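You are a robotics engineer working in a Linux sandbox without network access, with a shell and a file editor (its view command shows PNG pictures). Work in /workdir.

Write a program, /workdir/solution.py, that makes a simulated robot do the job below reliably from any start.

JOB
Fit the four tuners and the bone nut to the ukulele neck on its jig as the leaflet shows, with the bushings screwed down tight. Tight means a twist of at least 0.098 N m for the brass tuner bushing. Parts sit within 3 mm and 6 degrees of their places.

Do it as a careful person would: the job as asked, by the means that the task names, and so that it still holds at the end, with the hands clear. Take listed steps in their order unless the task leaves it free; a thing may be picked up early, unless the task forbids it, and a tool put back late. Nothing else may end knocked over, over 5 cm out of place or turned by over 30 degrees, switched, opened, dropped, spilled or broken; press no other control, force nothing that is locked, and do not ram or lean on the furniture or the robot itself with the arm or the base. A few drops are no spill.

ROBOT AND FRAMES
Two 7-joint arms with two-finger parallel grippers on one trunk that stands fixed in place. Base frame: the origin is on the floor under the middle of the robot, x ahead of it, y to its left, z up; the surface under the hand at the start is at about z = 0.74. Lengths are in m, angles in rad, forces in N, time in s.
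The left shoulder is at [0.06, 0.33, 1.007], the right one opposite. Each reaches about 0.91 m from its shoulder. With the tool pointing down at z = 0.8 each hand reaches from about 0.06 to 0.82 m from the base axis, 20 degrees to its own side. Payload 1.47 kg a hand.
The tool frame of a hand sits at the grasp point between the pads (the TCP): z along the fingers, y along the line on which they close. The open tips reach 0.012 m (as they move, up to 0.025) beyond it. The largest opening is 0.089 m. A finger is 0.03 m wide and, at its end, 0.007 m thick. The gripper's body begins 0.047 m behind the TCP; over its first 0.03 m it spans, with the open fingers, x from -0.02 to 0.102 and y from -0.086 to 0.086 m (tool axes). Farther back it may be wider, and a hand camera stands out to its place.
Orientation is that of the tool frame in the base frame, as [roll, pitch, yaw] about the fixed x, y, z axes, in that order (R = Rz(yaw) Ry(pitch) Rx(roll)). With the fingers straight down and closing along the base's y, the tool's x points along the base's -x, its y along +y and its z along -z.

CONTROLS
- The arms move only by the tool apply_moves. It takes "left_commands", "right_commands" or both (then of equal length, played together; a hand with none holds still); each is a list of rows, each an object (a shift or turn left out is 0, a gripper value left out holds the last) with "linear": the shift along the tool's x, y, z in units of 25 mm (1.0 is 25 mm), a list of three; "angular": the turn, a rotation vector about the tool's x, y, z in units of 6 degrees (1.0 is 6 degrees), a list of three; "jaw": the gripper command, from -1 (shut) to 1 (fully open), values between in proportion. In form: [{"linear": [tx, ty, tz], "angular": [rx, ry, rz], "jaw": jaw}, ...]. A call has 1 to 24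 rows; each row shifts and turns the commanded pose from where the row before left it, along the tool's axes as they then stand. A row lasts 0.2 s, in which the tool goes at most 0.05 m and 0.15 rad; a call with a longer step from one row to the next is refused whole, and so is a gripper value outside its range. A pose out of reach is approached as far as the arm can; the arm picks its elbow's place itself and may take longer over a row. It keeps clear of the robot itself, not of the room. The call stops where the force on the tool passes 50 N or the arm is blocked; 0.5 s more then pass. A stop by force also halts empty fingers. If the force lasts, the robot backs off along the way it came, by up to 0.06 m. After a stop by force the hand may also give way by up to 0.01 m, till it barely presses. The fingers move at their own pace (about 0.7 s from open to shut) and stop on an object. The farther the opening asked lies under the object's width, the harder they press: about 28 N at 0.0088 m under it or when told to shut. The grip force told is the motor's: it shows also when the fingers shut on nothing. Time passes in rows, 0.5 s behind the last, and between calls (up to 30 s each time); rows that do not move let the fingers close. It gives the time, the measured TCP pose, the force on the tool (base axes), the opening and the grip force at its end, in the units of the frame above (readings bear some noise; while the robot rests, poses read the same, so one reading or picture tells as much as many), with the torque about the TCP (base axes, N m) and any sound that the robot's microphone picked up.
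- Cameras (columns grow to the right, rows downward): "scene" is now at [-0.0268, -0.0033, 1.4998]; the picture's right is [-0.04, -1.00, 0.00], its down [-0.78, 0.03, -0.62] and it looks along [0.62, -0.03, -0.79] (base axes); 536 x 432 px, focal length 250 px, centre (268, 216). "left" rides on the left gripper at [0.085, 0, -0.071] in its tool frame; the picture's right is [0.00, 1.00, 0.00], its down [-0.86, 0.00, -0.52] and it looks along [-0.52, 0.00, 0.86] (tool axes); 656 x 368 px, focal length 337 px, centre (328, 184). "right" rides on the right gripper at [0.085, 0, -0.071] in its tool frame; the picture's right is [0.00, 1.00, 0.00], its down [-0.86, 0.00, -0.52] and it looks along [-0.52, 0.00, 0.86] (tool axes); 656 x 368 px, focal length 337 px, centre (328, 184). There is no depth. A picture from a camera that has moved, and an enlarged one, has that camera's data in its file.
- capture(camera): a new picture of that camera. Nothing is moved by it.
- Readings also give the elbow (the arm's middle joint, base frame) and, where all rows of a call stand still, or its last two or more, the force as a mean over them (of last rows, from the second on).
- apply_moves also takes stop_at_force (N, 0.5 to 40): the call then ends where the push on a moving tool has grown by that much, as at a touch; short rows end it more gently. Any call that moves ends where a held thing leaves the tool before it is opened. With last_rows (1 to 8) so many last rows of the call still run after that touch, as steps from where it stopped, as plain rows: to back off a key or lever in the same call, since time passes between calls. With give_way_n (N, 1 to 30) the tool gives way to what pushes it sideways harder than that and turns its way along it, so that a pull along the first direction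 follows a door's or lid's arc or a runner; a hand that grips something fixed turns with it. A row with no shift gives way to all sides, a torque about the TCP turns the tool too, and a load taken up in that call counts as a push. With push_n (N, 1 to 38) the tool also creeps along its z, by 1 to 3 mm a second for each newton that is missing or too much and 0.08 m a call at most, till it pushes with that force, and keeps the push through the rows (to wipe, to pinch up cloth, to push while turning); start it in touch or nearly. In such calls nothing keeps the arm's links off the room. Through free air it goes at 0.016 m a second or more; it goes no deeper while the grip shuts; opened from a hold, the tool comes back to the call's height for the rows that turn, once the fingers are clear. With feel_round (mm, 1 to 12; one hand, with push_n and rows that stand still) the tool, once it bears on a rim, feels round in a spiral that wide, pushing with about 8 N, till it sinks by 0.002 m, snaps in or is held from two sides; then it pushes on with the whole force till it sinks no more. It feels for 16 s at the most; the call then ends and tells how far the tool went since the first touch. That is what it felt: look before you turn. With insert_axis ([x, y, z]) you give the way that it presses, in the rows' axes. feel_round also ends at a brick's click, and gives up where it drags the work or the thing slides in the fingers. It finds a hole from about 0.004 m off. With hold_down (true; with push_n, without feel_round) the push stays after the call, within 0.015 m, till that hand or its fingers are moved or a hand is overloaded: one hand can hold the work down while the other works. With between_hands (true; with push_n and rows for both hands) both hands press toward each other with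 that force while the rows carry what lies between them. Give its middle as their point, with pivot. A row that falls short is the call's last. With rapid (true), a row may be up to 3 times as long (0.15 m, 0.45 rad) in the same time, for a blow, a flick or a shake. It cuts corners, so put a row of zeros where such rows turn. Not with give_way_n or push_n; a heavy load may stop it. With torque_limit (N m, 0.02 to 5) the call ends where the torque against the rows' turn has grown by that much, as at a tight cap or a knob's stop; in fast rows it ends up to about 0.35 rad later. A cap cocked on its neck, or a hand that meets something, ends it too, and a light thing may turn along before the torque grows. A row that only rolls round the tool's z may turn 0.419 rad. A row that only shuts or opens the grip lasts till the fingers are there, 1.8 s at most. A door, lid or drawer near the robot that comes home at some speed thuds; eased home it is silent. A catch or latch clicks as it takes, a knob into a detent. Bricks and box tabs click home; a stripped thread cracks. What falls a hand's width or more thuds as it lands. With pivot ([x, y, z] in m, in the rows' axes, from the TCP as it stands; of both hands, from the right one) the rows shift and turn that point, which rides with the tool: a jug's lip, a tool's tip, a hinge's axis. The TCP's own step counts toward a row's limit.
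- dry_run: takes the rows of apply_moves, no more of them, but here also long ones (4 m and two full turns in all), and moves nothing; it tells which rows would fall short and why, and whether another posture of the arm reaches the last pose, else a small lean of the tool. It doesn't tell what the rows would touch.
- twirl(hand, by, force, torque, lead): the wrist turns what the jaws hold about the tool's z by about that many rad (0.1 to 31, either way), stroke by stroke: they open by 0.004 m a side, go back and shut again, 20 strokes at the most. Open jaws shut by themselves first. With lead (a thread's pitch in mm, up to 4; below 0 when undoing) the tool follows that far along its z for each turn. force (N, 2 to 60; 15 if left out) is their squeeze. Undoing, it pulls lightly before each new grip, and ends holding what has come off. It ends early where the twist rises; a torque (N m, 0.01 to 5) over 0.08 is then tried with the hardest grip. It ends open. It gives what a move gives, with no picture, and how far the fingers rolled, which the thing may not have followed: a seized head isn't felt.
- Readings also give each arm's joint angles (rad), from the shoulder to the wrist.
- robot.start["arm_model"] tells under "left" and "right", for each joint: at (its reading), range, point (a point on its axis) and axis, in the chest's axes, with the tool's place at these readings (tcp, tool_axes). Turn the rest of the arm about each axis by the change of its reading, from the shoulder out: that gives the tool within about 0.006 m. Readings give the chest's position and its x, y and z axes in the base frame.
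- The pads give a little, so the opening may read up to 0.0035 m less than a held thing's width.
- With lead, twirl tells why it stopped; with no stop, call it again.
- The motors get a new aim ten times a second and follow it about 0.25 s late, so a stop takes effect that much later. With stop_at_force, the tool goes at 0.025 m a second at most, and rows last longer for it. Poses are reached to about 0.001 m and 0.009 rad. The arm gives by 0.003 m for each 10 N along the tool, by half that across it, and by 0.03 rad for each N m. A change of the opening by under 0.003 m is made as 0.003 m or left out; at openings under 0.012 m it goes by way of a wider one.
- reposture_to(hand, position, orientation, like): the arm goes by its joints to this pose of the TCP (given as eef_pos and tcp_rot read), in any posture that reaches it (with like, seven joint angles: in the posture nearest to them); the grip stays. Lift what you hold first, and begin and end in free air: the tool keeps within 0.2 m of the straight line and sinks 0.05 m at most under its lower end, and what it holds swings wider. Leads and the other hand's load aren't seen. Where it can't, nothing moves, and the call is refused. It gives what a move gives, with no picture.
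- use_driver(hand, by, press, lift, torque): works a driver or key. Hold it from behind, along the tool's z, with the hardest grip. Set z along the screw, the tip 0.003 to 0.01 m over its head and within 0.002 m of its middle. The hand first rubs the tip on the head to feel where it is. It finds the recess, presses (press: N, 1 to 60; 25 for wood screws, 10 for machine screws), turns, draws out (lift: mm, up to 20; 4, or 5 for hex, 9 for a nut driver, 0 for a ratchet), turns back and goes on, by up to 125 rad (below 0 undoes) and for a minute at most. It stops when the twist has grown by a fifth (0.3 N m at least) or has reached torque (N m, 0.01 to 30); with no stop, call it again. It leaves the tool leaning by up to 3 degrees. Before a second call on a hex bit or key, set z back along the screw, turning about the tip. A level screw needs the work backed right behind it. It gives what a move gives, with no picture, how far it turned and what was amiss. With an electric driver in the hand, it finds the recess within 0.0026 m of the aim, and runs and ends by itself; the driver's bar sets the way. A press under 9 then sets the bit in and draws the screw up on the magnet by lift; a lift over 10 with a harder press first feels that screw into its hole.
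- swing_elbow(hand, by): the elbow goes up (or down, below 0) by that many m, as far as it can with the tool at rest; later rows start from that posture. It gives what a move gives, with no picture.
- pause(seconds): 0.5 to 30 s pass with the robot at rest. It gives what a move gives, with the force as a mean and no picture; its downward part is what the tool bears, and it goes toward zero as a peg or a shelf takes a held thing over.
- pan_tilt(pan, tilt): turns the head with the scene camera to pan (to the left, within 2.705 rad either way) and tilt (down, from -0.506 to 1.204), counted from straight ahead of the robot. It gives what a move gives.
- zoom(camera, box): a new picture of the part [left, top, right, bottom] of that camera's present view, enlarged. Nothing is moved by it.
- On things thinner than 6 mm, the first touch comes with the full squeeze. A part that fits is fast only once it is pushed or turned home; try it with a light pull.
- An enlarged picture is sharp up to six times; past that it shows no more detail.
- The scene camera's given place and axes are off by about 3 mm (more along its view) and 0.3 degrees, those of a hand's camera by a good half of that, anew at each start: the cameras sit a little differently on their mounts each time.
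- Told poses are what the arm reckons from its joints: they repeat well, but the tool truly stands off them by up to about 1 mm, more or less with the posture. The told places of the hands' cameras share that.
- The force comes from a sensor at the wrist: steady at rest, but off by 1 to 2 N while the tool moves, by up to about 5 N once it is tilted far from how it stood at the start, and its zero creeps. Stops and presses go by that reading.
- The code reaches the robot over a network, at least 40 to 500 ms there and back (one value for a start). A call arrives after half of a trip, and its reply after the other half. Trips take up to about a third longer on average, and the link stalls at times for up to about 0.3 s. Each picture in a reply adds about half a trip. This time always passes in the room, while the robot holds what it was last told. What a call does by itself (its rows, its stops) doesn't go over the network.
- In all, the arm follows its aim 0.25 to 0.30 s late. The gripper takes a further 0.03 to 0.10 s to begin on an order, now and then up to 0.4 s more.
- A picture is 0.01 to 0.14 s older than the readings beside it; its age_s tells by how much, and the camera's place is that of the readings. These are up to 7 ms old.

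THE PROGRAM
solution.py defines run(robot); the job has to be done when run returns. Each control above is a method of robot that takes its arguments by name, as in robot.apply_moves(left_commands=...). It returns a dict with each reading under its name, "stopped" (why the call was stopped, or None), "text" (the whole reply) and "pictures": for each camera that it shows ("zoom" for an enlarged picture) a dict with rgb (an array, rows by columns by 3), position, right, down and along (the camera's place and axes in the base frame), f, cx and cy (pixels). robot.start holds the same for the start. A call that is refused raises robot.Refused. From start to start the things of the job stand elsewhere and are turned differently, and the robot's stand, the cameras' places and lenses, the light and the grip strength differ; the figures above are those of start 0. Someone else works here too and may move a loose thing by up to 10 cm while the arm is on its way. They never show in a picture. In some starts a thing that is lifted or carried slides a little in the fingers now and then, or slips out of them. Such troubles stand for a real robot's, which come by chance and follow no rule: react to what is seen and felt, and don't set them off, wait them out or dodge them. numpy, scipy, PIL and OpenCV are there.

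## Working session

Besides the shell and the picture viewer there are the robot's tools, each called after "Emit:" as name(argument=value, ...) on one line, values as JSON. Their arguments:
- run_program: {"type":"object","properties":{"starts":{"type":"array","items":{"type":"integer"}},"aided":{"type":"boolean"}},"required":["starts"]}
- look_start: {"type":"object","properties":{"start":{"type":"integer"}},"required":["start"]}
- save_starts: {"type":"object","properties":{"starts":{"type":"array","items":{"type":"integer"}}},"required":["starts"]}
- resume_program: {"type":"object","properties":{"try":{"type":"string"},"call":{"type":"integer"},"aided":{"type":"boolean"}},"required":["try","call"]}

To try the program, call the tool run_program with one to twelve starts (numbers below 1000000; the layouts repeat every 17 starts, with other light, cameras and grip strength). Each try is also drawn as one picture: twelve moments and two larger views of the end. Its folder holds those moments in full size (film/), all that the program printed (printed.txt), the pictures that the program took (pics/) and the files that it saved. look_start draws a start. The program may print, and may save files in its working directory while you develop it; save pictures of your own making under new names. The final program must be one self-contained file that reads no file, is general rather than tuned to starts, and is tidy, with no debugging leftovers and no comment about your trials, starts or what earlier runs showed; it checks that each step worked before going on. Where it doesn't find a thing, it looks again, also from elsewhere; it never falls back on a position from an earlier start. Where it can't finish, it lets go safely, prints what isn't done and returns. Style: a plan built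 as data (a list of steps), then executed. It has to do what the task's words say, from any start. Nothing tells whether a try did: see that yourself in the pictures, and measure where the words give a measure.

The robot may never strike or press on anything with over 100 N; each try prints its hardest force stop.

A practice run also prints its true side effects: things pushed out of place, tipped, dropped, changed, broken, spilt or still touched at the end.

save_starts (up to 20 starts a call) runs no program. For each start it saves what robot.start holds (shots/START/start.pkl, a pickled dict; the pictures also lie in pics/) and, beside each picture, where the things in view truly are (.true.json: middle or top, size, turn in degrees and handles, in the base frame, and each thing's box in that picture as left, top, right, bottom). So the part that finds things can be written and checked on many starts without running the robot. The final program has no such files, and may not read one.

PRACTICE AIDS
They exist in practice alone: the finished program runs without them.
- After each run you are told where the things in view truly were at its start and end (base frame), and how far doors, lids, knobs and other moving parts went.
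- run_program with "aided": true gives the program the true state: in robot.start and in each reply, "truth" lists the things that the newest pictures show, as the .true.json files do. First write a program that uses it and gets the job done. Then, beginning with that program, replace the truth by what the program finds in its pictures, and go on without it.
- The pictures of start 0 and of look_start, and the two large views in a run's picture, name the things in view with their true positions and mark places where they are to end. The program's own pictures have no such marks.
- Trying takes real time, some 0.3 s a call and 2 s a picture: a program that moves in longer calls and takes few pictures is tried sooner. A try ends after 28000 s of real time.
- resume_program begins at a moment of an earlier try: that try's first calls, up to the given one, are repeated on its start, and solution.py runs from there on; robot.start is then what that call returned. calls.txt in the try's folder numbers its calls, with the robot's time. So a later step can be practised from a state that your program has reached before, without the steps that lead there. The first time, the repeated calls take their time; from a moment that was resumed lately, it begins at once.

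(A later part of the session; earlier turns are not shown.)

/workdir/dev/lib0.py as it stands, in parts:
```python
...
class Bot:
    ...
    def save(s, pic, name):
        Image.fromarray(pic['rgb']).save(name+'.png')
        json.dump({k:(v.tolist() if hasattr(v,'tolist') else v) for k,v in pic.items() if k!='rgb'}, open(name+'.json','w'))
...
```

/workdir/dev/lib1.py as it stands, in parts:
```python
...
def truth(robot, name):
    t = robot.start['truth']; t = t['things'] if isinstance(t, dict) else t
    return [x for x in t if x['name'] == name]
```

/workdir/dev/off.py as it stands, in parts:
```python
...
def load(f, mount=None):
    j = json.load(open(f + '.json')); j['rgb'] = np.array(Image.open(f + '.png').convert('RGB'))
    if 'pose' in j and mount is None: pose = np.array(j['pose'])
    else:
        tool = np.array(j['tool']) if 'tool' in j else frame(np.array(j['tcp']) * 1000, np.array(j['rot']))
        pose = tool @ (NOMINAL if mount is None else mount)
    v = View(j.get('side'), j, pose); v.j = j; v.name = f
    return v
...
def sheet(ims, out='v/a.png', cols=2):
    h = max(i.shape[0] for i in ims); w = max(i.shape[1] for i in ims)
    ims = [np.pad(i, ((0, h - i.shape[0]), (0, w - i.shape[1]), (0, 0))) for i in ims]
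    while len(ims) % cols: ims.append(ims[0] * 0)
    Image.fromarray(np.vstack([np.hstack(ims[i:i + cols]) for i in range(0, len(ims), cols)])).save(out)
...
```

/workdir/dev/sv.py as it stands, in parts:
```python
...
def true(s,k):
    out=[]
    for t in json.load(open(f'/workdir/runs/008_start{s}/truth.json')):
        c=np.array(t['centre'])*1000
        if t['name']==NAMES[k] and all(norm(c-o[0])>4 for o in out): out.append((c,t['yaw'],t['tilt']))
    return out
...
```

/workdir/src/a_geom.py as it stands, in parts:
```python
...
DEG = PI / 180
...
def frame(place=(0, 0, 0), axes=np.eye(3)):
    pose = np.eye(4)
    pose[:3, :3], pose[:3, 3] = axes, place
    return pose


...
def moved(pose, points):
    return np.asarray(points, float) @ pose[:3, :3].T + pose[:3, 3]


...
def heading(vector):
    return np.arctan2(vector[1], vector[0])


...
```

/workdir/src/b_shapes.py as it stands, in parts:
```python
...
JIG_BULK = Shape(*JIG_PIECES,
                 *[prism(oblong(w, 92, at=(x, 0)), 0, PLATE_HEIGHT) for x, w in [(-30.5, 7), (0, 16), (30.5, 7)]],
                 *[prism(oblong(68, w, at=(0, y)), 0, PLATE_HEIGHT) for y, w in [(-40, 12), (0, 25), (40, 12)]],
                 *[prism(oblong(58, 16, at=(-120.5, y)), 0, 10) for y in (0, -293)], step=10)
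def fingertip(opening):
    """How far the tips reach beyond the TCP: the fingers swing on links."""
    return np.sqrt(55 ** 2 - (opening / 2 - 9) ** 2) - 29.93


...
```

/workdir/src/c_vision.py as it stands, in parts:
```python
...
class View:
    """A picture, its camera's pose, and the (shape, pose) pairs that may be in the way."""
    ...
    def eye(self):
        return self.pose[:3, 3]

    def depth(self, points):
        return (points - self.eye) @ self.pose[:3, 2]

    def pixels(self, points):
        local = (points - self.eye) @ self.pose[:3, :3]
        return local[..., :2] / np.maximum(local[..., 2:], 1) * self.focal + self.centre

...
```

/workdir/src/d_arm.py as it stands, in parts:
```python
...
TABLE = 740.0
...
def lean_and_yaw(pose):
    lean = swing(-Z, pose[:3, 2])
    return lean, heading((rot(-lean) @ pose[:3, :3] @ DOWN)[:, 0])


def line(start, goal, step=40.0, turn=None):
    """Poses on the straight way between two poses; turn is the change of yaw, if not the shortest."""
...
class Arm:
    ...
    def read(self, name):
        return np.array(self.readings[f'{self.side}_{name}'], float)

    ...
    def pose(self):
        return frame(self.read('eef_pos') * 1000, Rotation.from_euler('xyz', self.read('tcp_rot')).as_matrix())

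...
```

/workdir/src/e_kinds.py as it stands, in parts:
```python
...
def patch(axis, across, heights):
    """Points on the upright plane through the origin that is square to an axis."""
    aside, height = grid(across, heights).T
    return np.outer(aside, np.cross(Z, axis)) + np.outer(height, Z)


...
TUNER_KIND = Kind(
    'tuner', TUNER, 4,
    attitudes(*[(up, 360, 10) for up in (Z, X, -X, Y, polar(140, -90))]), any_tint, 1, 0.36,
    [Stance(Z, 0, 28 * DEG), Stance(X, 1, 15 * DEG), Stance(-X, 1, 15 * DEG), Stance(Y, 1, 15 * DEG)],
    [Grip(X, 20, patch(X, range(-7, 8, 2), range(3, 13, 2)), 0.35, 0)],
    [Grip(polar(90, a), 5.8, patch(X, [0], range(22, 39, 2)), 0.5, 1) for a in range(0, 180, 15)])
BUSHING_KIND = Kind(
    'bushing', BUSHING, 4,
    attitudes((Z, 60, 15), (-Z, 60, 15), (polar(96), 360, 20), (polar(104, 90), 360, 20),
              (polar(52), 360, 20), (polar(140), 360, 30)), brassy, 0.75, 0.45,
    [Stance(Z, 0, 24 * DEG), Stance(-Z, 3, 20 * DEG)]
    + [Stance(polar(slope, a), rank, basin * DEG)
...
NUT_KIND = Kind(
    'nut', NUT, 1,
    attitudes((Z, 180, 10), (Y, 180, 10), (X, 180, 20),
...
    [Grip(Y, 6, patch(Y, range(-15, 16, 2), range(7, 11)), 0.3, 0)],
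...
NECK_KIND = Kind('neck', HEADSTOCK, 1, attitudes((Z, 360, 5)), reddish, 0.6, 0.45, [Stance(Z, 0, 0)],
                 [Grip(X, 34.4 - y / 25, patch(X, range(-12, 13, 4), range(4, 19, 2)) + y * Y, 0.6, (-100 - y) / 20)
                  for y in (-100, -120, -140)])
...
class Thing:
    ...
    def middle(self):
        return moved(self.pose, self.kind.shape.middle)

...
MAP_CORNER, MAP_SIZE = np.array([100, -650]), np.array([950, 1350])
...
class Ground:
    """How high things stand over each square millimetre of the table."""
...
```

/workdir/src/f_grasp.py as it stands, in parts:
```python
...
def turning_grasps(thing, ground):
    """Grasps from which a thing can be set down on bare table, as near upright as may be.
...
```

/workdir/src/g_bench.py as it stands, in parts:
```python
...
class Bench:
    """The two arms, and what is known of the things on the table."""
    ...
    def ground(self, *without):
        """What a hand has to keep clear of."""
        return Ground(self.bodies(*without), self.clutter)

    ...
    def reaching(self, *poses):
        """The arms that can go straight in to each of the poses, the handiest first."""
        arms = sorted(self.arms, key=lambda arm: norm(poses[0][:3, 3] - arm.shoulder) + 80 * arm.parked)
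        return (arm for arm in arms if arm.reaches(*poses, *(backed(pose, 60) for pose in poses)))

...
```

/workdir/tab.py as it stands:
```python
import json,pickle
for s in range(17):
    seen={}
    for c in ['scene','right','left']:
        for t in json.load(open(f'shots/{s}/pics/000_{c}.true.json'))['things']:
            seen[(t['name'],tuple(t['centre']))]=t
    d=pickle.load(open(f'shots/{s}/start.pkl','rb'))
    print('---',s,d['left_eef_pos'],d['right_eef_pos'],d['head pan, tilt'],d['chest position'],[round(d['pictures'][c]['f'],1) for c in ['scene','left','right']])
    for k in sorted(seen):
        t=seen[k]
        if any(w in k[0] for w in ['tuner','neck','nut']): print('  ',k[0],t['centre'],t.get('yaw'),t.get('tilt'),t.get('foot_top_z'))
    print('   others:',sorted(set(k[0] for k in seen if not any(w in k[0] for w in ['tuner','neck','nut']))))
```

```bash
cd /workdir; cat src/e_kinds.py; cat dev/dbg.py dev/build.py dev/lg.sh
```

```text
# ---------------------------------------------------------------- kinds of things

# A way to lie: the thing's own direction that points up, how many turn-overs it is from upright,
# and how far off it may be let go and still settle so.
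Stance = namedtuple('Stance', 'up rank basin')

# A way to be gripped: the line on which the jaws close, the width, points midway between the faces
# of which the pads must cover a share, and how little it is liked.
Grip = namedtuple('Grip', 'axis width patch share cost')


def polar(slope, bearing=0):
    """The direction at so many degrees from z."""
    return rot(bearing * DEG * Z) @ rot(slope * DEG * Y) @ Z


def attitudes(*rows):
    """Groups of rotations for rows of (direction that points up, degrees till the looks repeat, step)."""
    return [np.array([rot(yaw * DEG * Z) @ rot(swing(unit(up + 1e-6 * X), Z)) for yaw in range(0, period, step)])
            for up, period, step in rows]


def patch(axis, across, heights):
    """Points on the upright plane through the origin that is square to an axis."""
    aside, height = grid(across, heights).T
    return np.outer(aside, np.cross(Z, axis)) + np.outer(height, Z)


def above(values, limit, width):
    return 0.5 + 0.5 * np.tanh((values - limit) / width)


def brassy(tones):
    """Brass is yellow, or white where it mirrors the lamp."""
    return 0.55 + 0.45 * np.maximum(above(tones[..., 1], 0.8, 0.2), above(tones[..., 0], 5.55, 0.04))


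def pale(tones):
    bright, yellow, red = np.moveaxis(tones, -1, 0)
    return 0.4 + 0.6 * above(bright, 4.35, 0.2) * above(-yellow, -0.65, 0.2) * above(red, -0.24, 0.1)


def reddish(tones):
    return 0.5 + 0.5 * above(tones[..., 2], 0.35, 0.15)


def blue(tones):
    return 0.4 + 0.6 * above(-tones[..., 1], 0.2, 0.15)


def any_tint(tones):
    return np.ones(tones.shape[:-1])


@dataclass(eq=False)
class Kind:
    name: str
    shape: Shape
    total: int
    attitudes: list
    tint: callable
    core: float
    least_score: float
    stances: list = ()
    fitting_grips: list = ()
    other_grips: list = ()


TUNER_KIND = Kind(
    'tuner', TUNER, 4,
    attitudes(*[(up, 360, 10) for up in (Z, X, -X, Y, polar(140, -90))]), any_tint, 1, 0.36,
    [Stance(Z, 0, 28 * DEG), Stance(X, 1, 15 * DEG), Stance(-X, 1, 15 * DEG), Stance(Y, 1, 15 * DEG)],
    [Grip(X, 20, patch(X, range(-7, 8, 2), range(3, 13, 2)), 0.35, 0)],
    [Grip(polar(90, a), 5.8, patch(X, [0], range(22, 39, 2)), 0.5, 1) for a in range(0, 180, 15)])

BUSHING_KIND = Kind(
    'bushing', BUSHING, 4,
    attitudes((Z, 60, 15), (-Z, 60, 15), (polar(96), 360, 20), (polar(104, 90), 360, 20),
              (polar(52), 360, 20), (polar(140), 360, 30)), brassy, 0.75, 0.45,
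    [Stance(Z, 0, 24 * DEG), Stance(-Z, 3, 20 * DEG)]
    + [Stance(polar(slope, a), rank, basin * DEG)
       for slope, rank, basin in [(50, 1, 10), (98, 2, 22)] for a in range(0, 360, 10)],
    [Grip(polar(90, a), 12, patch(polar(90, a), range(-3, 4, 2), np.arange(6.5, 11.5)), 0.4, 0)
     for a in (30, 90, 150)],
    [Grip(polar(90, a), 15, patch(polar(90, a), (-1, 0, 1), (3.6, 4.6, 5.6)), 0.85, 1) for a in range(0, 180, 10)]
    + [Grip(Z, 11.5, ring(disc(3.5, sides=12), 5.75), 0.5, 1)])

NUT_KIND = Kind(
    'nut', NUT, 1,
    attitudes((Z, 180, 10), (Y, 180, 10), (X, 180, 20),
              *[(up, 360, 10) for a in (16, 30, 43, 56) for up in (polar(a), polar(90, 90 - a))]), pale, 0.45, 0.42,
    [Stance(Z, 0, 22 * DEG), Stance(-Z, 0, 22 * DEG), Stance(Y, 1, 30 * DEG), Stance(-Y, 1, 30 * DEG)],
    [Grip(Y, 6, patch(Y, range(-15, 16, 2), range(7, 11)), 0.3, 0)],
    [Grip(X, 36, patch(X, (-2, 0, 2), range(2, 10)), 0.3, 1),
     Grip(Z, 10.8, ring(grid(range(-15, 16, 2), (-2, 0, 2)), 5.4), 0.3, 1)])

NECK_KIND = Kind('neck', HEADSTOCK, 1, attitudes((Z, 360, 5)), reddish, 0.6, 0.45, [Stance(Z, 0, 0)],
                 [Grip(X, 34.4 - y / 25, patch(X, range(-12, 13, 4), range(4, 19, 2)) + y * Y, 0.6, (-100 - y) / 20)
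                  for y in (-100, -120, -140)])
PLATE_KIND = Kind('pocket plate', PLATE, 1, attitudes((Z, 180, 5)), blue, 0.9, 0.35)


@dataclass(eq=False)
class Thing:
    kind: Kind
    pose: np.ndarray
    fixed: bool = False
    tight: bool = False

    @property
    def middle(self):
        return moved(self.pose, self.kind.shape.middle)

    @property
    def points(self):
        return moved(self.pose, self.kind.shape.points)

    @property
    def body(self):
        return NECK if self.kind is NECK_KIND else self.kind.shape, self.pose


# ---------------------------------------------------------------- heights on the table

CLUTTER_HEIGHT = 25.0


def round_brush(width):
    return cv2.getStructuringElement(cv2.MORPH_ELLIPSE, (width, width))


MAP_CORNER, MAP_SIZE = np.array([100, -650]), np.array([950, 1350])


def map_cells(points):
    cells = (points[..., :2] - MAP_CORNER + 0.5).astype(int).clip(0, MAP_SIZE - 1)
    return cells[..., 0], cells[..., 1]


@lru_cache(40)
def relief(shape, numbers):
    """A window of the map, and how high a shape with that pose stands in it."""
    pose = np.reshape(numbers, (4, 4))
    window = tuple(slice(max(c.min() - 6, 0), min(c.max() + 6, size))
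                   for c, size in zip(map_cells(moved(pose, shape.points)), MAP_SIZE))
    x, y = np.float32(np.mgrid[window] + MAP_CORNER[:, None, None])
    heights = np.zeros_like(x)
    for planes in shape.bodies:
        top, bottom = np.full_like(x, np.inf), np.zeros_like(x)
        for a, b, c, d in (planes @ inv(pose)).tolist():
            level = -(a * x + b * y + d) / (c if abs(c) > 1e-4 else 1e-4)
            top, bottom = (top, np.maximum(bottom, level)) if c < -1e-4 else (np.minimum(top, level), bottom)
        heights = np.maximum(heights, np.where(top > bottom, top, 0))
    return window, heights


class Ground:
    """How high things stand over each square millimetre of the table."""

    def __init__(self, bodies=(), heights=None):
        self.heights = np.full(MAP_SIZE, TABLE, np.float32) if heights is None else heights.copy()
        self._widened = {}
        for shape, pose in bodies:
            window, heights = relief(shape, tuple(pose.flat))
            self.heights[window] = np.maximum(self.heights[window], heights)

    def under(self, points, margin=0):
        """The greatest height within a margin of each point."""
        if margin not in self._widened:
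            self._widened[margin] = cv2.dilate(self.heights, round_brush(2 * margin + 1))
        return self._widened[margin][map_cells(points)]

    def room(self, points, margin):
        """How high the lowest of each set of points is over the ground."""
        return (points[..., 2] - self.under(points, margin)).min(-1)

    def levels(self, point, span):
        """The levels on which a thing could rest near a point."""
        steps = np.linspace(-span, span, 7)
        levels, counts = np.unique(self.under(point[:2] + grid(steps, steps)).round(1), return_counts=True)
        return levels[counts > 3]


def clutter(views, middle):
    """Heights for what is neither bare table nor known, round the jig's middle: low, but rising
    steeply behind the jig where it is wide or unseen. Narrow strips are tape."""
    size = MAP_SIZE // 2
    spots = ring(grid(*map(np.arange, size)) * 2 + 0.5 + MAP_CORNER, TABLE)
    local = spots - middle
    in_front = (abs(local[:, 0] + 180) < 50) & (abs(local[:, 1]) < 190)
    bare, seen, shown = np.zeros((3, len(spots)), bool)
    for camera in {view.camera for view in views}:
        samples = []
        for view in [v for v in views if v.camera == camera]:
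            index = np.flatnonzero(view.shows(spots))
            shown[index] = True
            index = index[~view.covered(spots[index])]
            pixels = view.pixels(spots[index]).round().astype(int)
            samples.append((index, view.tones(1.5)[pixels[:, 1], pixels[:, 0], 1:]))
        index, tints = (np.concatenate(column) for column in zip(*samples))
        seen[index] = True
        bare[index[norm(tints - np.median(tints[in_front[index]], axis=0), axis=1) < 0.24]] = True
    foreign = np.uint8((seen & ~bare) | ~shown).reshape(size)
    low = cv2.morphologyEx(foreign, cv2.MORPH_OPEN, round_brush(9))
    wide = cv2.morphologyEx(foreign, cv2.MORPH_OPEN, round_brush(31)) * (local[:, 0] > 125).reshape(size)
    heights = TABLE + CLUTTER_HEIGHT * low + np.minimum(8 * cv2.distanceTransform(wide, cv2.DIST_L2, 5), 250)
    return np.kron(heights, np.ones((2, 2))).astype(np.float32)


def judge(views, kind, match, ground):
    """A match, marked down where a side is missing or little shows, where its colour is wrong, and
    where it would float, be buried or perch on the neck."""
    shape = kind.shape
    core = moved(match.pose, shape.middle + kind.core * (shape.points[::5] - shape.middle))
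    tones = [v.sample(v.pixels(core[shown])[None])[0] for v in views if (shown := v.shows(core) & ~v.covered(core)).any()]
    if not tones:
        return match._replace(score=0.0)
    points = moved(match.pose, shape.points)
    buried = np.mean(points[:, 2] < ground.under(points) - 3)
    resting = np.interp(buried, (0.1, 0.4), (1, 0.3)) * np.interp(ground.room(points, 3), (2.5, 6), (1, 0.5))
    resting *= 0.75 if points[:, 2].min() > TABLE + 38 else 1
    enough = min(1, match.count / (0.2 * len(points)))
    colour = kind.tint(np.vstack(tones)).mean()
    return match._replace(score=float((match.score + match.worst) / 2 * enough * resting * colour))


def detect(views, kind, ground, middle, span, tries):
    """Things of a kind that the pictures show near a place, as matches, the best first."""
    shape = kind.shape

    def likely(spots, tones):
        return kind.tint(tones) * np.interp(ground.under(spots, 12), TABLE + np.array([35, 45, 65, 70]), (1, 0.75, 0.75, 0))

    def guesses(view, attitude, spot):
        rise = -((shape.points - shape.middle) @ attitude[2]).min()
        for level in ground.levels(spot, 12 + 0.3 * shape.radius):
            centre = view.spots(view.pixels(spot[None]), level + rise)[0]
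            pose = frame(centre - attitude @ shape.middle, attitude)
            points = moved(pose, shape.points)
            if np.mean(points[:, 2] < ground.under(points) - 3) < 0.3 and ground.room(points, 3) < 3:
                yield centre, pose

    hits = [(score, view, attitude, spot) for view in views for score, attitude, spot
            in search(view, shape, kind.attitudes, TABLE + 20, middle, span, 6, likely)]
    matches, tried = [], []
    for _, *hit in sorted(hits, key=lambda hit: -hit[0]):
        for centre, pose in guesses(*hit):
            best = max([m.score for m in matches if shape.distance(moved(inv(m.pose), [centre]))[0] < 2], default=0)
            near = [other for other in tried if norm(moved(other, shape.middle) - centre) < 6]
            again = len(near) > tries ** 0.5 + 3 or any(np.less(apart(pose, other), (2.5, 0.3)).all() for other in near)
            if best < 1.15 * kind.least_score and not again:
                showing = [v for v in views if v.shows(centre, -20)]
                match = fit([(v, shape) for v in showing], pose, (3, 3, 1), (0.1, 0.1, 0.3))
                matches.append(judge(showing, kind, match, ground))
                tried.append(pose)
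        if len(tried) >= tries:
            break
    return sorted(matches, key=lambda m: -m.score)


def register(views, jig):
    """Fit the jig, then move each camera a little so that all pictures agree on where it is."""
    match = fit_level(views, JIG, jig)
    for eye in {tuple(view.eye) for view in views}:
        group = [view for view in views if tuple(view.eye) == eye]
        seen = fit([(view, JIG) for view in group], match.pose, (1, 1, 0.5), (0.002,) * 3, reach=2)
        for view in group:
            view.pose = match.pose @ inv(seen.pose) @ view.pose if seen.score > 0.45 else view.pose
    return match


def at_rest(views, kind, pose, ground):
    """Fit a thing anew as it must lie: on a level, and quite upright if it is nearly so."""
    middle = kind.shape.middle
    if kind is NUT_KIND and tilt(pose) > PI / 2:
        pose = pose @ turned(PI * X, middle)
    if tilt(pose) < 10 * DEG:
        pose = turned(swing(pose[:3, 2], Z), moved(pose, middle)) @ pose
    points = moved(pose, kind.shape.points)
    gaps = ground.levels(moved(pose, middle), kind.shape.radius) - points[:, 2].min()
    gap = min(gaps, key=abs)
    if abs(gap) < 2.5:
        pose = raised(pose, gap)
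    return fit([(v, kind.shape) for v in views], pose, (2, 2, 0), (0, 0, 0.1), 1.5, pivot=middle).pose
import json, sys, time
from PIL import Image
np.set_printoptions(suppress=True, precision=2, linewidth=170)
def six(T): return str(np.r_[T[:3, 3].round(1), (rotvec(T) / DEG).round(1)].tolist()).replace(' ', '')
def where(T): return f"{T[:3,3].round(1)} yaw {heading(T[:3,0])/DEG:.0f} tilt {tilt(T)/DEG:.0f}"
N = {'pic': 0, 'call': 0, 't0': time.time(), 'clock': 0}
LOG = open('log.txt', 'w', buffering=1)
def log(*a): print(*a, file=LOG)
_look, _call, _fit, _attempt, _take, _examine, _lower = Arm.look, Arm.call, fit, attempt, Bench.take, Bench.examine, Job.lower
def look(self, point, width, *a, **k):
    v = _look(self, point, width, *a, **k); N['pic'] += 1; N['call'] += 1
    v.name = f"p{N['pic']:03d}"
    Image.fromarray(v.rgb).save(v.name + '.png', compress_level=1)
    json.dump(dict(pose=v.pose.tolist(), tool=self.pose.tolist(), f=v.focal, cx=v.centre[0] + .5, cy=v.centre[1] + .5, width=self.opening, side=self.side), open(v.name + '.json', 'w'))
    log('      pic', v.name)
    return v
def call(self, name, **k):
    r = _call(self, name, **k); N['call'] += 1; N['clock'] = r.get('clock')
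    opts = {a: b for a, b in k.items() if 'commands' not in a and a not in ('like', 'position', 'orientation', 'seconds', 'hand')}
    e = self.pose[:3, 3] - self.aim[:3, 3]; ln, yw = lean_and_yaw(self.pose)
    log(f"{'   !' if r['stopped'] or opts else '      '}#{N['call']} {self.side[0]} {name[:5]} {opts or ''} at {self.pose[:3,3].round(1)} yaw {yw/DEG:.0f} lean {norm(ln)/DEG:.0f} e {e.round(1)} w {self.opening:.1f} F {self.read('force').round(1)}", r['stopped'] or '')
    if name == 'twirl' or 'feel_round' in opts: log('   !  ', {a: b for a, b in r.items() if not a.startswith(('left', 'right', 'chest', 'head', 'text', 'pict', 'truth', 'stopped'))}, self.read('torque'))
    elif r.get('sound') or r.get('sounds'): log('   ! sound', r.get('sound') or r.get('sounds'))
    return r
def fit(sights, guess, *a, **k):
    m = _fit(sights, guess, *a, **k); f = sys._getframe(1)
    if f.f_code.co_name == 'fit_level': f = f.f_back
    name = f.f_code.co_name
    if name not in ('detect', 'register', '<genexpr>', '<listcomp>'):
        log(f"    fit {name} {','.join(getattr(v, 'name', '') for v, _ in sights[:2])} {m.score:.2f} n{m.count} d{six(inv(guess) @ m.pose)} -> {where(m.pose)}")
    return m
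def attempt(robot, name, action, *a):
    log(f"STEP {name} (real {time.time()-N['t0']:.0f}s, clock {N['clock']})")
    def act(*a):
        try: action(*a)
        except Exception as e: log('  TROUBLE', repr(e)); raise
    return _attempt(robot, name, act, *a)
def take(self, arm, thing, grasp):
    H = inv(grasp.pose) @ thing.pose; c = moved(H, grasp.grip.patch.mean(0))
    log(f"  take {thing.kind.name} {where(thing.pose)} by {arm.side} cost {grasp.cost:.1f} w {grasp.grip.width} o {grasp.opening} lean {norm(lean_and_yaw(grasp.pose)[0])/DEG:.0f} off {c[0]:.0f} bite {fingertip(grasp.grip.width)-c[2]:.1f} then {grasp.sequel}")
    return _take(self, arm, thing, grasp)
def examine(self, thing):
    before = thing.middle; r = _examine(self, thing)
    log(f"  examine {thing.kind.name} {before.round()} -> {r} {thing.middle.round(1)} yaw {heading(thing.pose[:3,0])/DEG:.0f} tilt {tilt(thing.pose)/DEG:.0f}")
    return r
def lower(self, arm, goal, *a):
    r = _lower(self, arm, goal, *a); log(f"  lower {r:.1f} {six(inv(goal) @ arm.pose @ arm.load.held)}"); return r
_gauge, _detect = Job.gauge, detect
def gauge(self, *a):
    r = _gauge(self, *a); log(f"  gauge {r:.2f}"); return r
def detect(views, kind, *a):
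    t = time.process_time(); r = _detect(views, kind, *a)
    log(f"    detect {kind.name} {time.process_time()-t:.1f}s", [round(m.score, 2) for m in r[:6]]); return r
Arm.look, Arm.call, Bench.take, Bench.examine, Job.lower, Job.gauge = look, call, take, examine, lower, gauge
import glob,sys
src=''.join(open(f).read() for f in sorted(glob.glob('/workdir/src/*.py')))
for f in sys.argv[1:]: src+='\n\n'+open(f).read()
open('/workdir/solution.py','w').write(src); compile(src,'s','exec'); print(len(src.splitlines()),'lines')
#!/bin/bash
# lg.sh run from-pattern lines [extra grep -v]
grep -v "^      " runs/$1/log.txt | sed -n "/$2/,\$p" | grep -v "fit recognise\|fit at_rest\|fit examine\|stop_at_force': [3456]}\|${4:-zzzz}" | sed 's/stopped in row.*hand): the force on the tool changed.*/TOUCH/; s/ -> \[.*tilt [0-9]*$//; s/np.float64//g' | cut -c1-200 | head -${3:-60}
```

```bash
cd /workdir; cat dev/k1.py; cat dev/off.py; python3 dev/tab.py 2>/dev/null | head -5; python3 - <<'E'
import json
for s in (2,13,4,12):
    t=json.load(open(f'runs/008_start{s}/truth.json'))
    print(s, type(t), (t[0].keys() if isinstance(t,list) else t.keys()))
E
```

```text
"""kinematic mock: python3 dev/k1.py layouts..  (V=1 for detail)"""
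exec(open('/workdir/dev/off.py').read())
import os; V=os.environ.get('V')
KS=dict(tuner=TUNER_KIND,bushing=BUSHING_KIND,nut=NUT_KIND,neck=NECK_KIND)
class R:
    class Refused(Exception): pass
def put(arm,pose):
    rd=arm.readings; rd[arm.side+'_eef_pos']=pose[:3,3]/1000; rd[arm.side+'_tcp_rot']=Rotation.from_matrix(pose[:3,:3]).as_euler('xyz')
    a=arm.solve(pose)
    if a is not None: rd[arm.side+'_joint angles']=a
S={}
def call(self,name,**k):
    S['calls']+=1; self.parked,self.still=False,name=='pause'
    if name=='apply_moves':
        rows=k[self.side+'_commands']
        for r in rows:
            assert norm(r['linear'])*25<50 and norm(r['angular'])*6*DEG<.15,r
        put(self,self.aim)
        if 'jaw' in rows[-1]: self.readings[self.side+'_grip_width']=(S['w'] if rows[-1]['jaw']<-.99 else (rows[-1]['jaw']+1)*44.5)/1000
    if name=='reposture_to': put(self,frame(np.multiply(k['position'],1000),Rotation.from_euler('xyz',k['orientation']).as_matrix()))
    return {'stopped':'torque' if name=='twirl' else None}
class FV:
    def __init__(s): s.covers=[]
    def shows(s,*a): return True
def look(self,*a): S['pics']+=1; self.rest(); return FV()
Arm.call,Arm.look,Arm.calibrate=call,look,lambda s:True
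def fit(sights,guess,*a,**k): return Match(guess,.8,.8,100)
def survey(self):
    if self.jig is None:
        self.jig,self.clutter,ts=S['lay']; self.things=[Thing(KS[k],p) for k,p in ts]
        n=len(self.scan(135,0)); print('scan',n,end=' ')
        for t in self.things:
            if not self.close_views(t.middle,min(2*t.kind.shape.radius+30,140),t): print('NOVIEW',t.kind.name,t.middle.round())
    self.surveyed=True
def examine(self,t):
    self.close_views(t.middle,min(2*t.kind.shape.radius+30,140),t)
    up=t.pose[2,:3]; st=min(t.kind.stances,key=lambda s:np.arccos(np.clip(s.up@up,-1,1))/max(s.basin,.01)); c=t.middle
    t.pose=turned(swing(t.pose[:3,:3]@st.up,Z),c)@t.pose; t.pose=raised(t.pose,TABLE-t.points[:,2].min())
    if t.kind is NUT_KIND and tilt(t.pose)>2: t.pose=t.pose@turned(PI*X,NUT.middle)
    return True
_take,_sd=Bench.take,Bench.set_down
def take(self,arm,t,g):
    S['w']=g.grip.width; H=inv(g.pose)@t.pose; c=moved(H,g.grip.patch.mean(0))
    if V or g.sequel is not None and (tilt(t.pose)>.1 or g.cost>8) or g.sequel is None and g.cost>6: print(f"\n   {arm.side[0]} {t.kind.name} {t.middle.round()} tilt {tilt(t.pose)/DEG:.0f} cost {g.cost:.1f} w {g.grip.width} o {g.opening} lean {norm(lean_and_yaw(g.pose)[0])/DEG:.0f} off {c[0]:.0f} bite {fingertip(g.grip.width)-c[2]:.1f} then {None if g.sequel is None else round(g.sequel[0]/DEG)}",end='')
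    S['takes']+=1; _take(self,arm,t,g)
def set_down(self,arm,p):
    if V: print(' ->',p[:3,3].round(),round(lean_and_yaw(p)[1]/DEG),arm.solve(p).round(1),end='')
    _sd(self,arm,p)
def lower(self,arm,goal,*a): arm.move(level_hold(goal,arm.load.held)); return 0
Job.survey=survey; PLAN[1]=PLAN[1]._replace(action=survey); Bench.examine,Bench.take,Bench.set_down,Job.lower=examine,take,set_down,lower
TRIES=1
for s in map(int,sys.argv[1:]):
    r=R(); r.start=pickle.load(open(f'shots/{s}/start.pkl','rb')); S.update(calls=0,pics=0,takes=0,lay=pickle.load(open(f'dev/lay{s}.pkl','rb'))); t=time.time()
    print('---',s,end=' '); run(r); print('   ',S['calls'],'calls',S['pics'],'pics',S['takes'],'takes',round(time.time()-t),'s')
"""offline helpers: exec the src modules, load saved views"""
import glob, json, pickle, sys, time
from PIL import Image
for f in sorted(glob.glob('/workdir/src/*.py')): exec(compile(open(f).read(), f, 'exec'))
NOMINAL = frame((85, 0, -71), rot(-0.5435 * Y) @ rot(PI / 2 * Z))
def load(f, mount=None):
    j = json.load(open(f + '.json')); j['rgb'] = np.array(Image.open(f + '.png').convert('RGB'))
    if 'pose' in j and mount is None: pose = np.array(j['pose'])
    else:
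        tool = np.array(j['tool']) if 'tool' in j else frame(np.array(j['tcp']) * 1000, np.array(j['rot']))
        pose = tool @ (NOMINAL if mount is None else mount)
    v = View(j.get('side'), j, pose); v.j = j; v.name = f
    return v
def draw(view, items, scale=1.0, outline_only=False):
    im = cv2.resize(view.rgb, None, fx=scale, fy=scale, interpolation=cv2.INTER_AREA if scale < 1 else cv2.INTER_CUBIC)
    for shape, pose in items:
        p, s, g, w = edge_gaps(view, shape, pose, visible(view, shape, pose, outline_only), 0.5)
        for u, ww in zip(view.pixels(p), w * np.exp(-.5 * (g / .45) ** 2)):
            a, b = np.round((u + .5) * scale - .5).astype(int); im[b:b + 2, a:a + 2] = (0, 255, 0) if ww > .4 else (255, 0, 255)
    return im
def sheet(ims, out='v/a.png', cols=2):
    h = max(i.shape[0] for i in ims); w = max(i.shape[1] for i in ims)
    ims = [np.pad(i, ((0, h - i.shape[0]), (0, w - i.shape[1]), (0, 0))) for i in ims]
    while len(ims) % cols: ims.append(ims[0] * 0)
    Image.fromarray(np.vstack([np.hstack(ims[i:i + cols]) for i in range(0, len(ims), cols)])).save(out)
def six(T): return np.r_[T[:3, 3].round(2), (rotvec(T) / DEG).round(2)].tolist()
2 <class 'list'> dict_keys(['name', 'centre', 'size', 'yaw', 'tilt', 'foot_top_z'])
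13 <class 'list'> dict_keys(['name', 'centre', 'size', 'yaw', 'tilt', 'foot_top_z'])
4 <class 'list'> dict_keys(['name', 'centre', 'size', 'yaw', 'tilt', 'foot_top_z'])
12 <class 'list'> dict_keys(['name', 'centre', 'size', 'yaw', 'tilt', 'foot_top_z'])
```

```bash
cd /workdir; cat > dev/map1.py <<'E'
"""top map of a layout round a point: python3 dev/map1.py out layout x y [layout x y ...]"""
exec(open('/workdir/dev/off.py').read())
KS=dict(tuner=TUNER_KIND,bushing=BUSHING_KIND,nut=NUT_KIND,neck=NECK_KIND)
ims=[]
a=sys.argv[2:]
for s,x,y in zip(a[::3],a[1::3],a[2::3]):
    jig,cl,ts=pickle.load(open(f'dev/lay{s}.pkl','rb')); things=[Thing(KS[k],p) for k,p in ts]
    g=Ground([(JIG_BULK,jig)]+[t.body for t in things],cl)
    c=(np.array([int(x),int(y)])-MAP_CORNER); h=g.heights[c[0]-110:c[0]+110,c[1]-110:c[1]+110][::-1,::-1]-TABLE
    im=cv2.applyColorMap(np.uint8(np.clip(h*4,0,255)),cv2.COLORMAP_TURBO)[...,::-1]
    ims.append(cv2.resize(im,None,fx=2,fy=2,interpolation=cv2.INTER_NEAREST))
    print(s,'jig',jig[:3,3].round(),round(heading(jig[:3,0])/DEG))
    for t in things:
        if norm(t.middle[:2]-(int(x),int(y)))<60: print('  ',t.kind.name,t.middle.round(1),'local',moved(inv(jig),t.middle).round(1),'x',(inv(jig)@t.pose)[:3,0].round(2),'z',(inv(jig)@t.pose)[:3,2].round(2))
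sheet(ims,sys.argv[1],2)
E
python3 - <<'E'
import pickle,numpy as np
for s in (2,13,4,12):
    jig,cl,ts=pickle.load(open(f'/workdir/dev/lay{s}.pkl','rb'))
    print(s,[(k,p[:3,3].round().tolist()) for k,p in ts if k in('nut',) or p[0,3]>760])
E
```

```text
2 [('nut', [698.0, 73.0, 740.0])]
13 [('nut', [698.0, -180.0, 743.0])]
4 [('bushing', [788.0, -183.0, 748.0]), ('nut', [701.0, 1.0, 758.0])]
12 [('tuner', [765.0, 2.0, 750.0]), ('nut', [660.0, 60.0, 758.0])]
```

```bash
cd /workdir; python3 dev/map1.py v/a.png 2 698 73 13 698 -180 4 788 -183 12 773 25; python3 - <<'E'
from PIL import Image
ims=[Image.open(f'/workdir/shots/{s}/pics/'+n) for s in (2,13,4,12) for n in []]
import glob
print(glob.glob('/workdir/shots/2/*'), glob.glob('/workdir/runs/008_start2/*')[:30])
E
```

```text
2 jig [614. 147. 758.] 0
   nut [697.8  73.1 745.4] local [ 83.2 -74.  -12.6] x [-0.24  0.97 -0.  ] z [-0.  0.  1.]
13 jig [614. 148. 758.] 0
   nut [ 702.3 -176.7  743.1] local [  87.7 -324.7  -14.9] x [ 0.53 -0.85  0.  ] z [0.85 0.53 0.02]
4 jig [715. 148. 758.] 0
   bushing [ 793.9 -182.9  747.2] local [  78.9 -330.4  -10.8] x [0.15 0.21 0.97] z [ 0.99 -0.02 -0.15]
12 jig [665. 197. 758.] 0
   tuner [772.7  24.7 750.7] local [ 108.5 -172.5   -7.3] x [ 0.    0.03 -1.  ] z [0.79 0.61 0.02]
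['/workdir/shots/2/start.pkl', '/workdir/shots/2/pics'] ['/workdir/runs/008_start2/left_s5.png', '/workdir/runs/008_start2/right_f1.png', '/workdir/runs/008_start2/right_f0.json', '/workdir/runs/008_start2/right_s2.json', '/workdir/runs/008_start2/left_s3.png', '/workdir/runs/008_start2/right_s4.png', '/workdir/runs/008_start2/film', '/workdir/runs/008_start2/left_s1.png', '/workdir/runs/008_start2/calls.txt', '/workdir/runs/008_start2/left_s2.json', '/workdir/runs/008_start2/left_f0.png', '/workdir/runs/008_start2/solution.py', '/workdir/runs/008_start2/left_f2.png', '/workdir/runs/008_start2/right_s5.png', '/workdir/runs/008_start2/right_s3.png', '/workdir/runs/008_start2/right_s1.json', '/workdir/runs/008_start2/right_s5.json', '/workdir/runs/008_start2/right_f1.json', '/workdir/runs/008_start2/left_s0.png', '/workdir/runs/008_start2/right_f2.png', '/workdir/runs/008_start2/left_f0.json', '/workdir/runs/008_start2/right_f2.json', '/workdir/runs/008_start2/right_s1.png', '/workdir/runs/008_start2/left_s5.json', '/workdir/runs/008_start2/left_f2.json', '/workdir/runs/008_start2/right_wide.json', '/workdir/runs/008_start2/left_s3.json', '/workdir/runs/008_start2/right_s0.png', '/workdir/runs/008_start2/right_wide.png', '/workdir/runs/008_start2/left_s2.png']
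```

View /workdir/v/a.png

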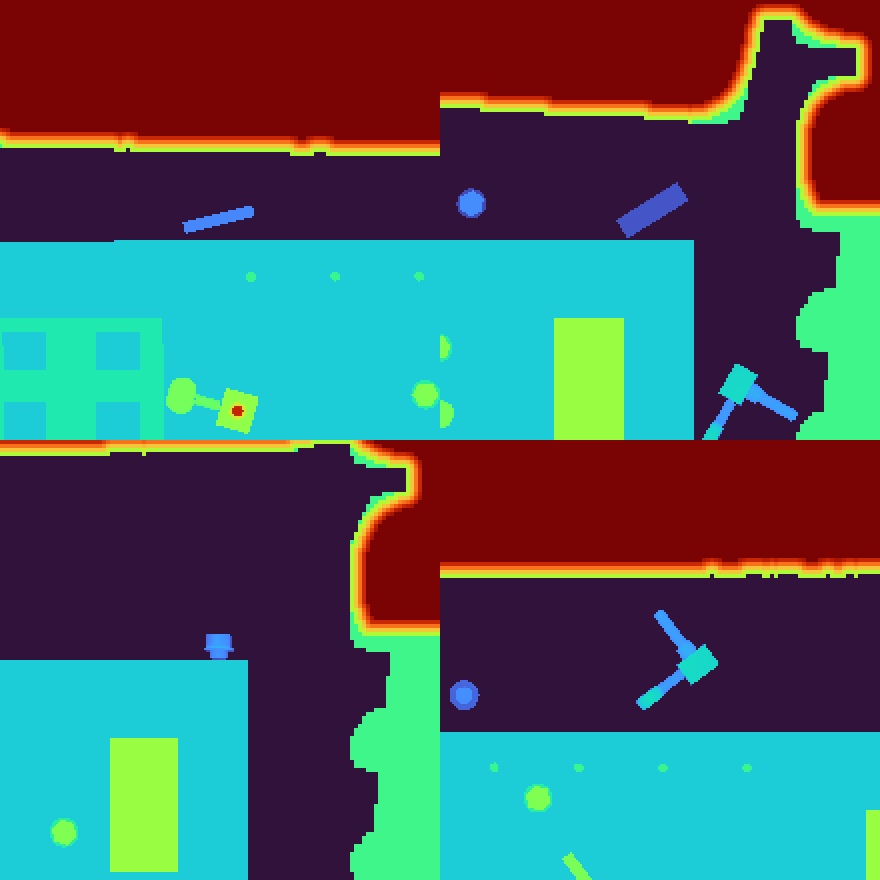

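```bash
cd /workdir; python3 - <<'E'
exec(open('/workdir/dev/off.py').read())
ims=[]
for s,p in [(2,(698,73,745)),(13,(702,-177,743)),(4,(794,-183,747)),(12,(773,25,750))]:
    best=None
    for f in sorted(glob.glob(f'runs/008_start{s}/*_s?.json')):
        v=load(f[:-5]); p=np.array(p,float)
        px=v.pixels(p); m=min(px[0],px[1],v.rgb.shape[1]-px[0],v.rgb.shape[0]-px[1])
        if best is None or m>best[0]: best=(m,v,px)
    m,v,px=best; print(s,v.name,v.rgb.shape,px.round(),v.eye.round())
    r=int(110*v.focal/v.depth(p)); im=np.pad(v.rgb,((r,r),(r,r),(0,0))); a,b=px.astype(int)
    ims.append(cv2.resize(im[b:b+2*r,a:a+2*r],(480,480)))
sheet(ims)
E
```

```text
2 runs/008_start2/left_s2 (368, 656, 3) [193. 198.] [ 445.  136. 1114.]
13 runs/008_start13/right_s3 (368, 656, 3) [483. 198.] [ 686. -114. 1115.]
4 runs/008_start4/right_s2 (368, 656, 3) [180. 193.] [ 544. -113. 1115.]
12 runs/008_start12/right_s2 (368, 656, 3) [511. 251.] [ 494.  -63. 1115.]
```

View /workdir/v/a.png

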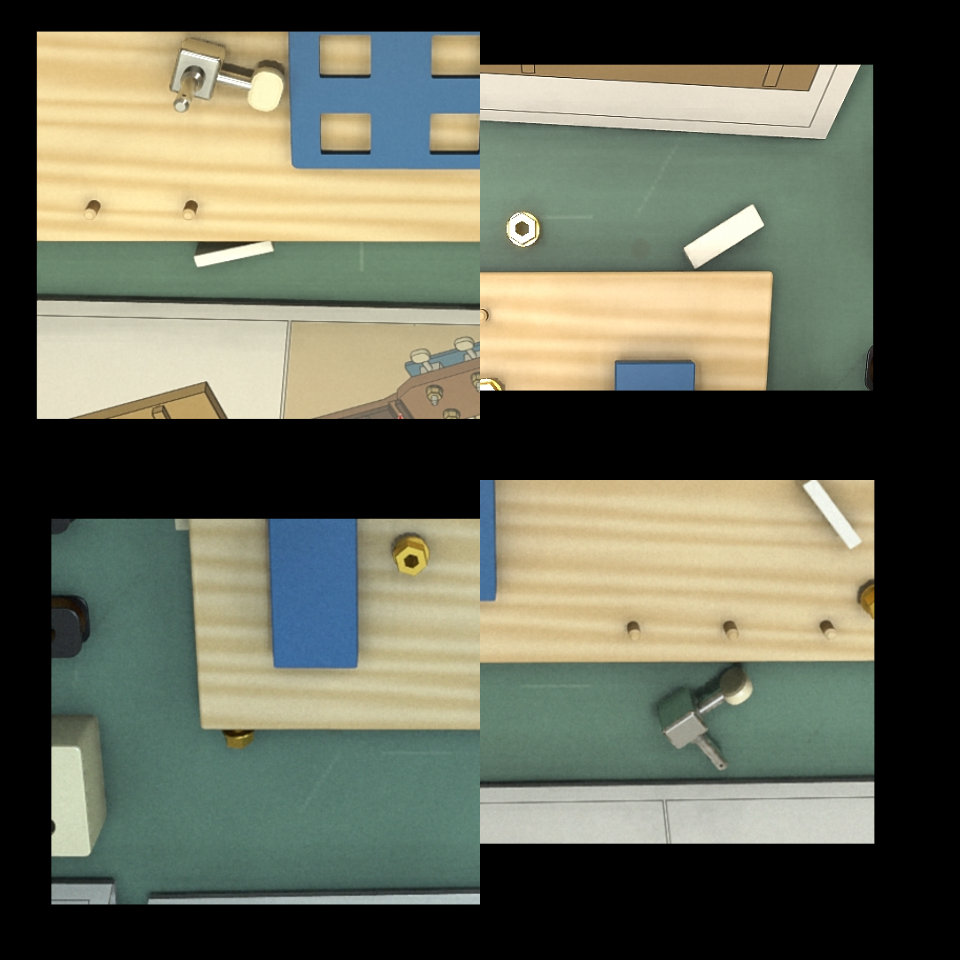

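```bash
cd /workdir; python3 - <<'E'
import json
for s in (2,12):
    t=json.load(open(f'runs/008_start{s}/truth.json'))
    for x in t:
        if 'tuner' not in x['name'] and 'bush' not in x['name']: print(s,{k:v for k,v in x.items() if k not in('box',)})
E
cat > dev/g3.py <<'E'
exec(open('/workdir/dev/off.py').read())
KS=dict(tuner=TUNER_KIND,bushing=BUSHING_KIND,nut=NUT_KIND,neck=NECK_KIND)
class R: pass
s,x,y=map(int,sys.argv[1:4])
r=R(); r.start=pickle.load(open(f'shots/{s}/start.pkl','rb'))
b=Bench(r); b.jig,b.clutter,ts=pickle.load(open(f'dev/lay{s}.pkl','rb')); b.things=[Thing(KS[k],p) for k,p in ts]
t=min(b.things,key=lambda t:norm(t.middle[:2]-(x,y)))
t0=time.time(); G=turning_grasps(t,b.ground(t)); print(len(G),round(time.time()-t0,1),'s')
for g in G[:int(sys.argv[4]) if len(sys.argv)>4 else 10]:
    H=inv(g.pose)@t.pose; c=moved(H,g.grip.patch.mean(0)); ln,yw=lean_and_yaw(g.pose)
    print(f"cost {g.cost:.1f} w {g.grip.width} o {g.opening} yaw {yw/DEG:.0f} lean {norm(ln)/DEG:.0f} z {g.pose[:3,2].round(2)} off {c[0]:.0f} bite {fingertip(g.grip.width)-c[2]:.1f} then {g.sequel[0]/DEG:.0f}",[a.side for a in b.reaching(g.pose)])
E
for a in "2 698 73" "13 698 -180" "4 788 -183" "12 773 25"; do echo $a; python3 dev/g3.py $a; done
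```

```text
2 {'name': 'ukulele neck', 'centre': [0.495, 0.013, 0.777], 'size': [0.371, 0.059, 0.019], 'yaw': -90.0, 'tilt': 0, 'foot_top_z': [0.768, 0.787]}
2 {'name': 'white bone nut', 'centre': [0.698, 0.073, 0.745], 'size': [0.006, 0.036, 0.011], 'yaw': -166.0, 'tilt': 0, 'foot_top_z': [0.74, 0.751]}
2 {'name': 'brass baseplate', 'centre': [0.5, -0.302, 0.747], 'size': [0.129, 0.057, 0.014], 'yaw': -90.0, 'tilt': 0, 'foot_top_z': [0.74, 0.754]}
2 {'name': 'polishing cloth', 'centre': [0.544, 0.33, 0.76], 'corners': [[0.409, 0.322, 0.741], [0.623, 0.301, 0.771], [0.631, 0.373, 0.753], [0.422, 0.364, 0.741]], 'top_z': 0.795, 'own_corners': [[0.553, 0.29, 0.741], [0.618, 0.35, 0.741], [0.565, 0.271, 0.765], [0.422, 0.364, 0.741]], 'lies_open': 0.22}
2 {'name': 'wound coil', 'centre': [0.585, -0.292, 0.746], 'size': [0.088, 0.024, 0.013], 'yaw': -90.0, 'tilt': 0, 'foot_top_z': [0.74, 0.753]}
2 {'name': 'wound coil', 'centre': [0.643, -0.292, 0.746], 'size': [0.088, 0.024, 0.013], 'yaw': -90.0, 'tilt': 0, 'foot_top_z': [0.74, 0.753]}
2 {'name': 'black tone knob', 'centre': [0.538, 0.572, 0.756], 'size': [0.025, 0.025, 0.015], 'yaw': -90.0, 'tilt': 0, 'foot_top_z': [0.748, 0.763]}
2 {'name': 'wax tin', 'centre': [0.74, 0.293, 0.76], 'size': [0.05, 0.05, 0.03], 'yaw': -90.0, 'tilt': 0, 'foot_top_z': [0.745, 0.775]}
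2 {'name': 'ukulele neck leaflet', 'centre': [0.823, -0.005, 0.873], 'size': [0.42, 0.193, 0.265], 'yaw': -91.0, 'tilt': 0, 'foot_top_z': [0.74, 1.005]}
2 {'name': 'cream pickup cover', 'centre': [0.72, -0.297, 0.752], 'size': [0.097, 0.057, 0.024], 'yaw': -90.0, 'tilt': 0, 'foot_top_z': [0.74, 0.764]}
12 {'name': 'ukulele neck', 'centre': [0.545, 0.062, 0.777], 'size': [0.371, 0.059, 0.019], 'yaw': -90.0, 'tilt': 0, 'foot_top_z': [0.768, 0.787]}
12 {'name': 'white bone nut', 'centre': [0.661, 0.06, 0.763], 'size': [0.006, 0.036, 0.011], 'yaw': -53.0, 'tilt': 0, 'foot_top_z': [0.758, 0.769]}
12 {'name': 'brass baseplate', 'centre': [0.55, -0.252, 0.747], 'size': [0.129, 0.057, 0.014], 'yaw': -90.0, 'tilt': 0, 'foot_top_z': [0.74, 0.754]}
12 {'name': 'wound coil', 'centre': [0.635, -0.243, 0.746], 'size': [0.088, 0.024, 0.013], 'yaw': -90.0, 'tilt': 0, 'foot_top_z': [0.74, 0.753]}
12 {'name': 'wound coil', 'centre': [0.693, -0.243, 0.746], 'size': [0.088, 0.024, 0.013], 'yaw': -90.0, 'tilt': 0, 'foot_top_z': [0.74, 0.753]}
12 {'name': 'polishing cloth', 'centre': [0.594, 0.38, 0.76], 'corners': [[0.459, 0.372, 0.741], [0.673, 0.351, 0.771], [0.681, 0.423, 0.753], [0.472, 0.414, 0.741]], 'top_z': 0.795, 'own_corners': [[0.603, 0.34, 0.741], [0.668, 0.4, 0.741], [0.616, 0.321, 0.765], [0.472, 0.414, 0.741]], 'lies_open': 0.22}
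12 {'name': 'cream pickup cover', 'centre': [0.77, -0.248, 0.752], 'size': [0.097, 0.057, 0.024], 'yaw': -90.0, 'tilt': 0, 'foot_top_z': [0.74, 0.764]}
12 {'name': 'wax tin', 'centre': [0.79, 0.342, 0.76], 'size': [0.05, 0.05, 0.03], 'yaw': -90.0, 'tilt': 0, 'foot_top_z': [0.745, 0.775]}
12 {'name': 'ukulele neck leaflet', 'centre': [0.908, 0.05, 0.873], 'size': [0.42, 0.193, 0.265], 'yaw': -89.0, 'tilt': 0, 'foot_top_z': [0.74, 1.005]}
12 {'name': 'lemon oil', 'centre': [0.875, 0.337, 0.778], 'size': [0.026, 0.026, 0.066], 'yaw': -90.0, 'tilt': 0, 'foot_top_z': [0.745, 0.811]}
2 698 73
0 0.4 s
13 698 -180
0 0.4 s
4 788 -183
11 1.0 s
cost 67.5 w 15 o 23 yaw -1 lean 2 z [-0.   -0.04 -1.  ] off 12 bite 4.0 then 0 []
cost 69.8 w 15 o 23 yaw -1 lean 5 z [-0.09 -0.04 -1.  ] off 12 bite 3.3 then 0 []
cost 70.0 w 15 o 23 yaw -2 lean 8 z [ 0.01  0.13 -0.99] off 12 bite 4.0 then 0 []
cost 71.5 w 15 o 20 yaw -1 lean 2 z [-0.   -0.04 -1.  ] off 12 bite 4.0 then 0 []
cost 73.7 w 15 o 20 yaw -2 lean 8 z [ 0.01  0.13 -0.99] off 12 bite 3.2 then 0 []
cost 73.7 w 15 o 20 yaw -1 lean 5 z [-0.09 -0.04 -1.  ] off 12 bite 3.3 then 0 []
cost 79.4 w 15 o 23 yaw -0 lean 0 z [ 0.  0. -1.] off 12 bite 4.7 then 0 []
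cost 80.0 w 15 o 23 yaw -0 lean 5 z [ 0.09  0.   -1.  ] off 12 bite 4.8 then -5 []
cost 81.7 w 15 o 23 yaw -0 lean 5 z [-0.09  0.   -1.  ] off 12 bite 4.0 then 0 []
cost 83.4 w 15 o 20 yaw -0 lean 0 z [ 0.  0. -1.] off 12 bite 4.7 then 0 []
12 773 25
33 1.6 s
cost 43.1 w 41 o 49 yaw -0 lean 0 z [ 0.  0. -1.] off 0 bite 7.8 then 0 []
cost 43.6 w 44 o 52 yaw 10 lean 0 z [-0.  0. -1.] off 2 bite 7.0 then 0 []
cost 43.7 w 41 o 49 yaw -0 lean 5 z [ 0.09  0.   -1.  ] off 0 bite 7.0 then -5 []
cost 44.7 w 41 o 49 yaw -0 lean 10 z [ 0.17  0.   -0.98] off 0 bite 6.2 then -10 []
cost 44.7 w 44 o 52 yaw 10 lean 5 z [ 0.09  0.02 -1.  ] off 4 bite 6.3 then -5 []
cost 45.1 w 41 o 49 yaw -0 lean 5 z [-0.09  0.   -1.  ] off 0 bite 7.8 then 5 []
cost 45.3 w 44 o 52 yaw 10 lean 10 z [ 0.17  0.03 -0.98] off 4 bite 5.5 then -10 []
cost 45.7 w 46 o 54 yaw 20 lean 5 z [ 0.08  0.03 -1.  ] off 8 bite 8.5 then -5 []
cost 46.2 w 46 o 54 yaw 20 lean 10 z [ 0.16  0.06 -0.98] off 10 bite 8.5 then -10 []
cost 46.4 w 41 o 49 yaw -0 lean 20 z [ 0.34 -0.   -0.94] off -0 bite 4.7 then -20 ['left', 'right']
```

```bash
cd /workdir; python3 - <<'E'
exec(open('/workdir/dev/off.py').read())
import glob
for s in range(17):
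    for f in glob.glob(f'shots/{s}/pics/*scene*.true.json'):
        t=json.load(open(f)); t=t if isinstance(t,list) else t.get('things',t)
        print(s,[(x['centre'],x['size'],x['yaw']) for x in t if 'leaflet' in x['name']])
st=pickle.load(open('shots/2/start.pkl','rb')); p=st['pictures']['scene']
v=View('scene',p,frame(np.array(p['position'])*1000,np.array([p['right'],p['down'],p['along']]).T))
im=cv2.resize(v.rgb,None,fx=4,fy=4,interpolation=cv2.INTER_CUBIC)
for x,c in [(800,(255,0,0)),(850,(0,255,0)),(900,(0,0,255))]:
    a,b=v.pixels(np.array([[x,-215,1005],[x,205,1005.]]))*4+1.5
    cv2.line(im,tuple(a.astype(int)),tuple(b.astype(int)),c,1)
a,b=v.pixels(np.array([[730,-215,740],[733,205,740.]]))*4+1.5;cv2.line(im,tuple(a.astype(int)),tuple(b.astype(int)),(255,0,255),1)
Image.fromarray(im[350:1000,650:1450]).save('v/a.png')
E
```

```text
0 []
1 []
2 []
3 [([0.865, -0.052, 0.873], [0.42, 0.193, 0.265], -91.0)]
4 []
5 []
6 []
7 []
8 []
9 []
10 []
11 []
12 []
13 []
14 []
15 []
16 []
```

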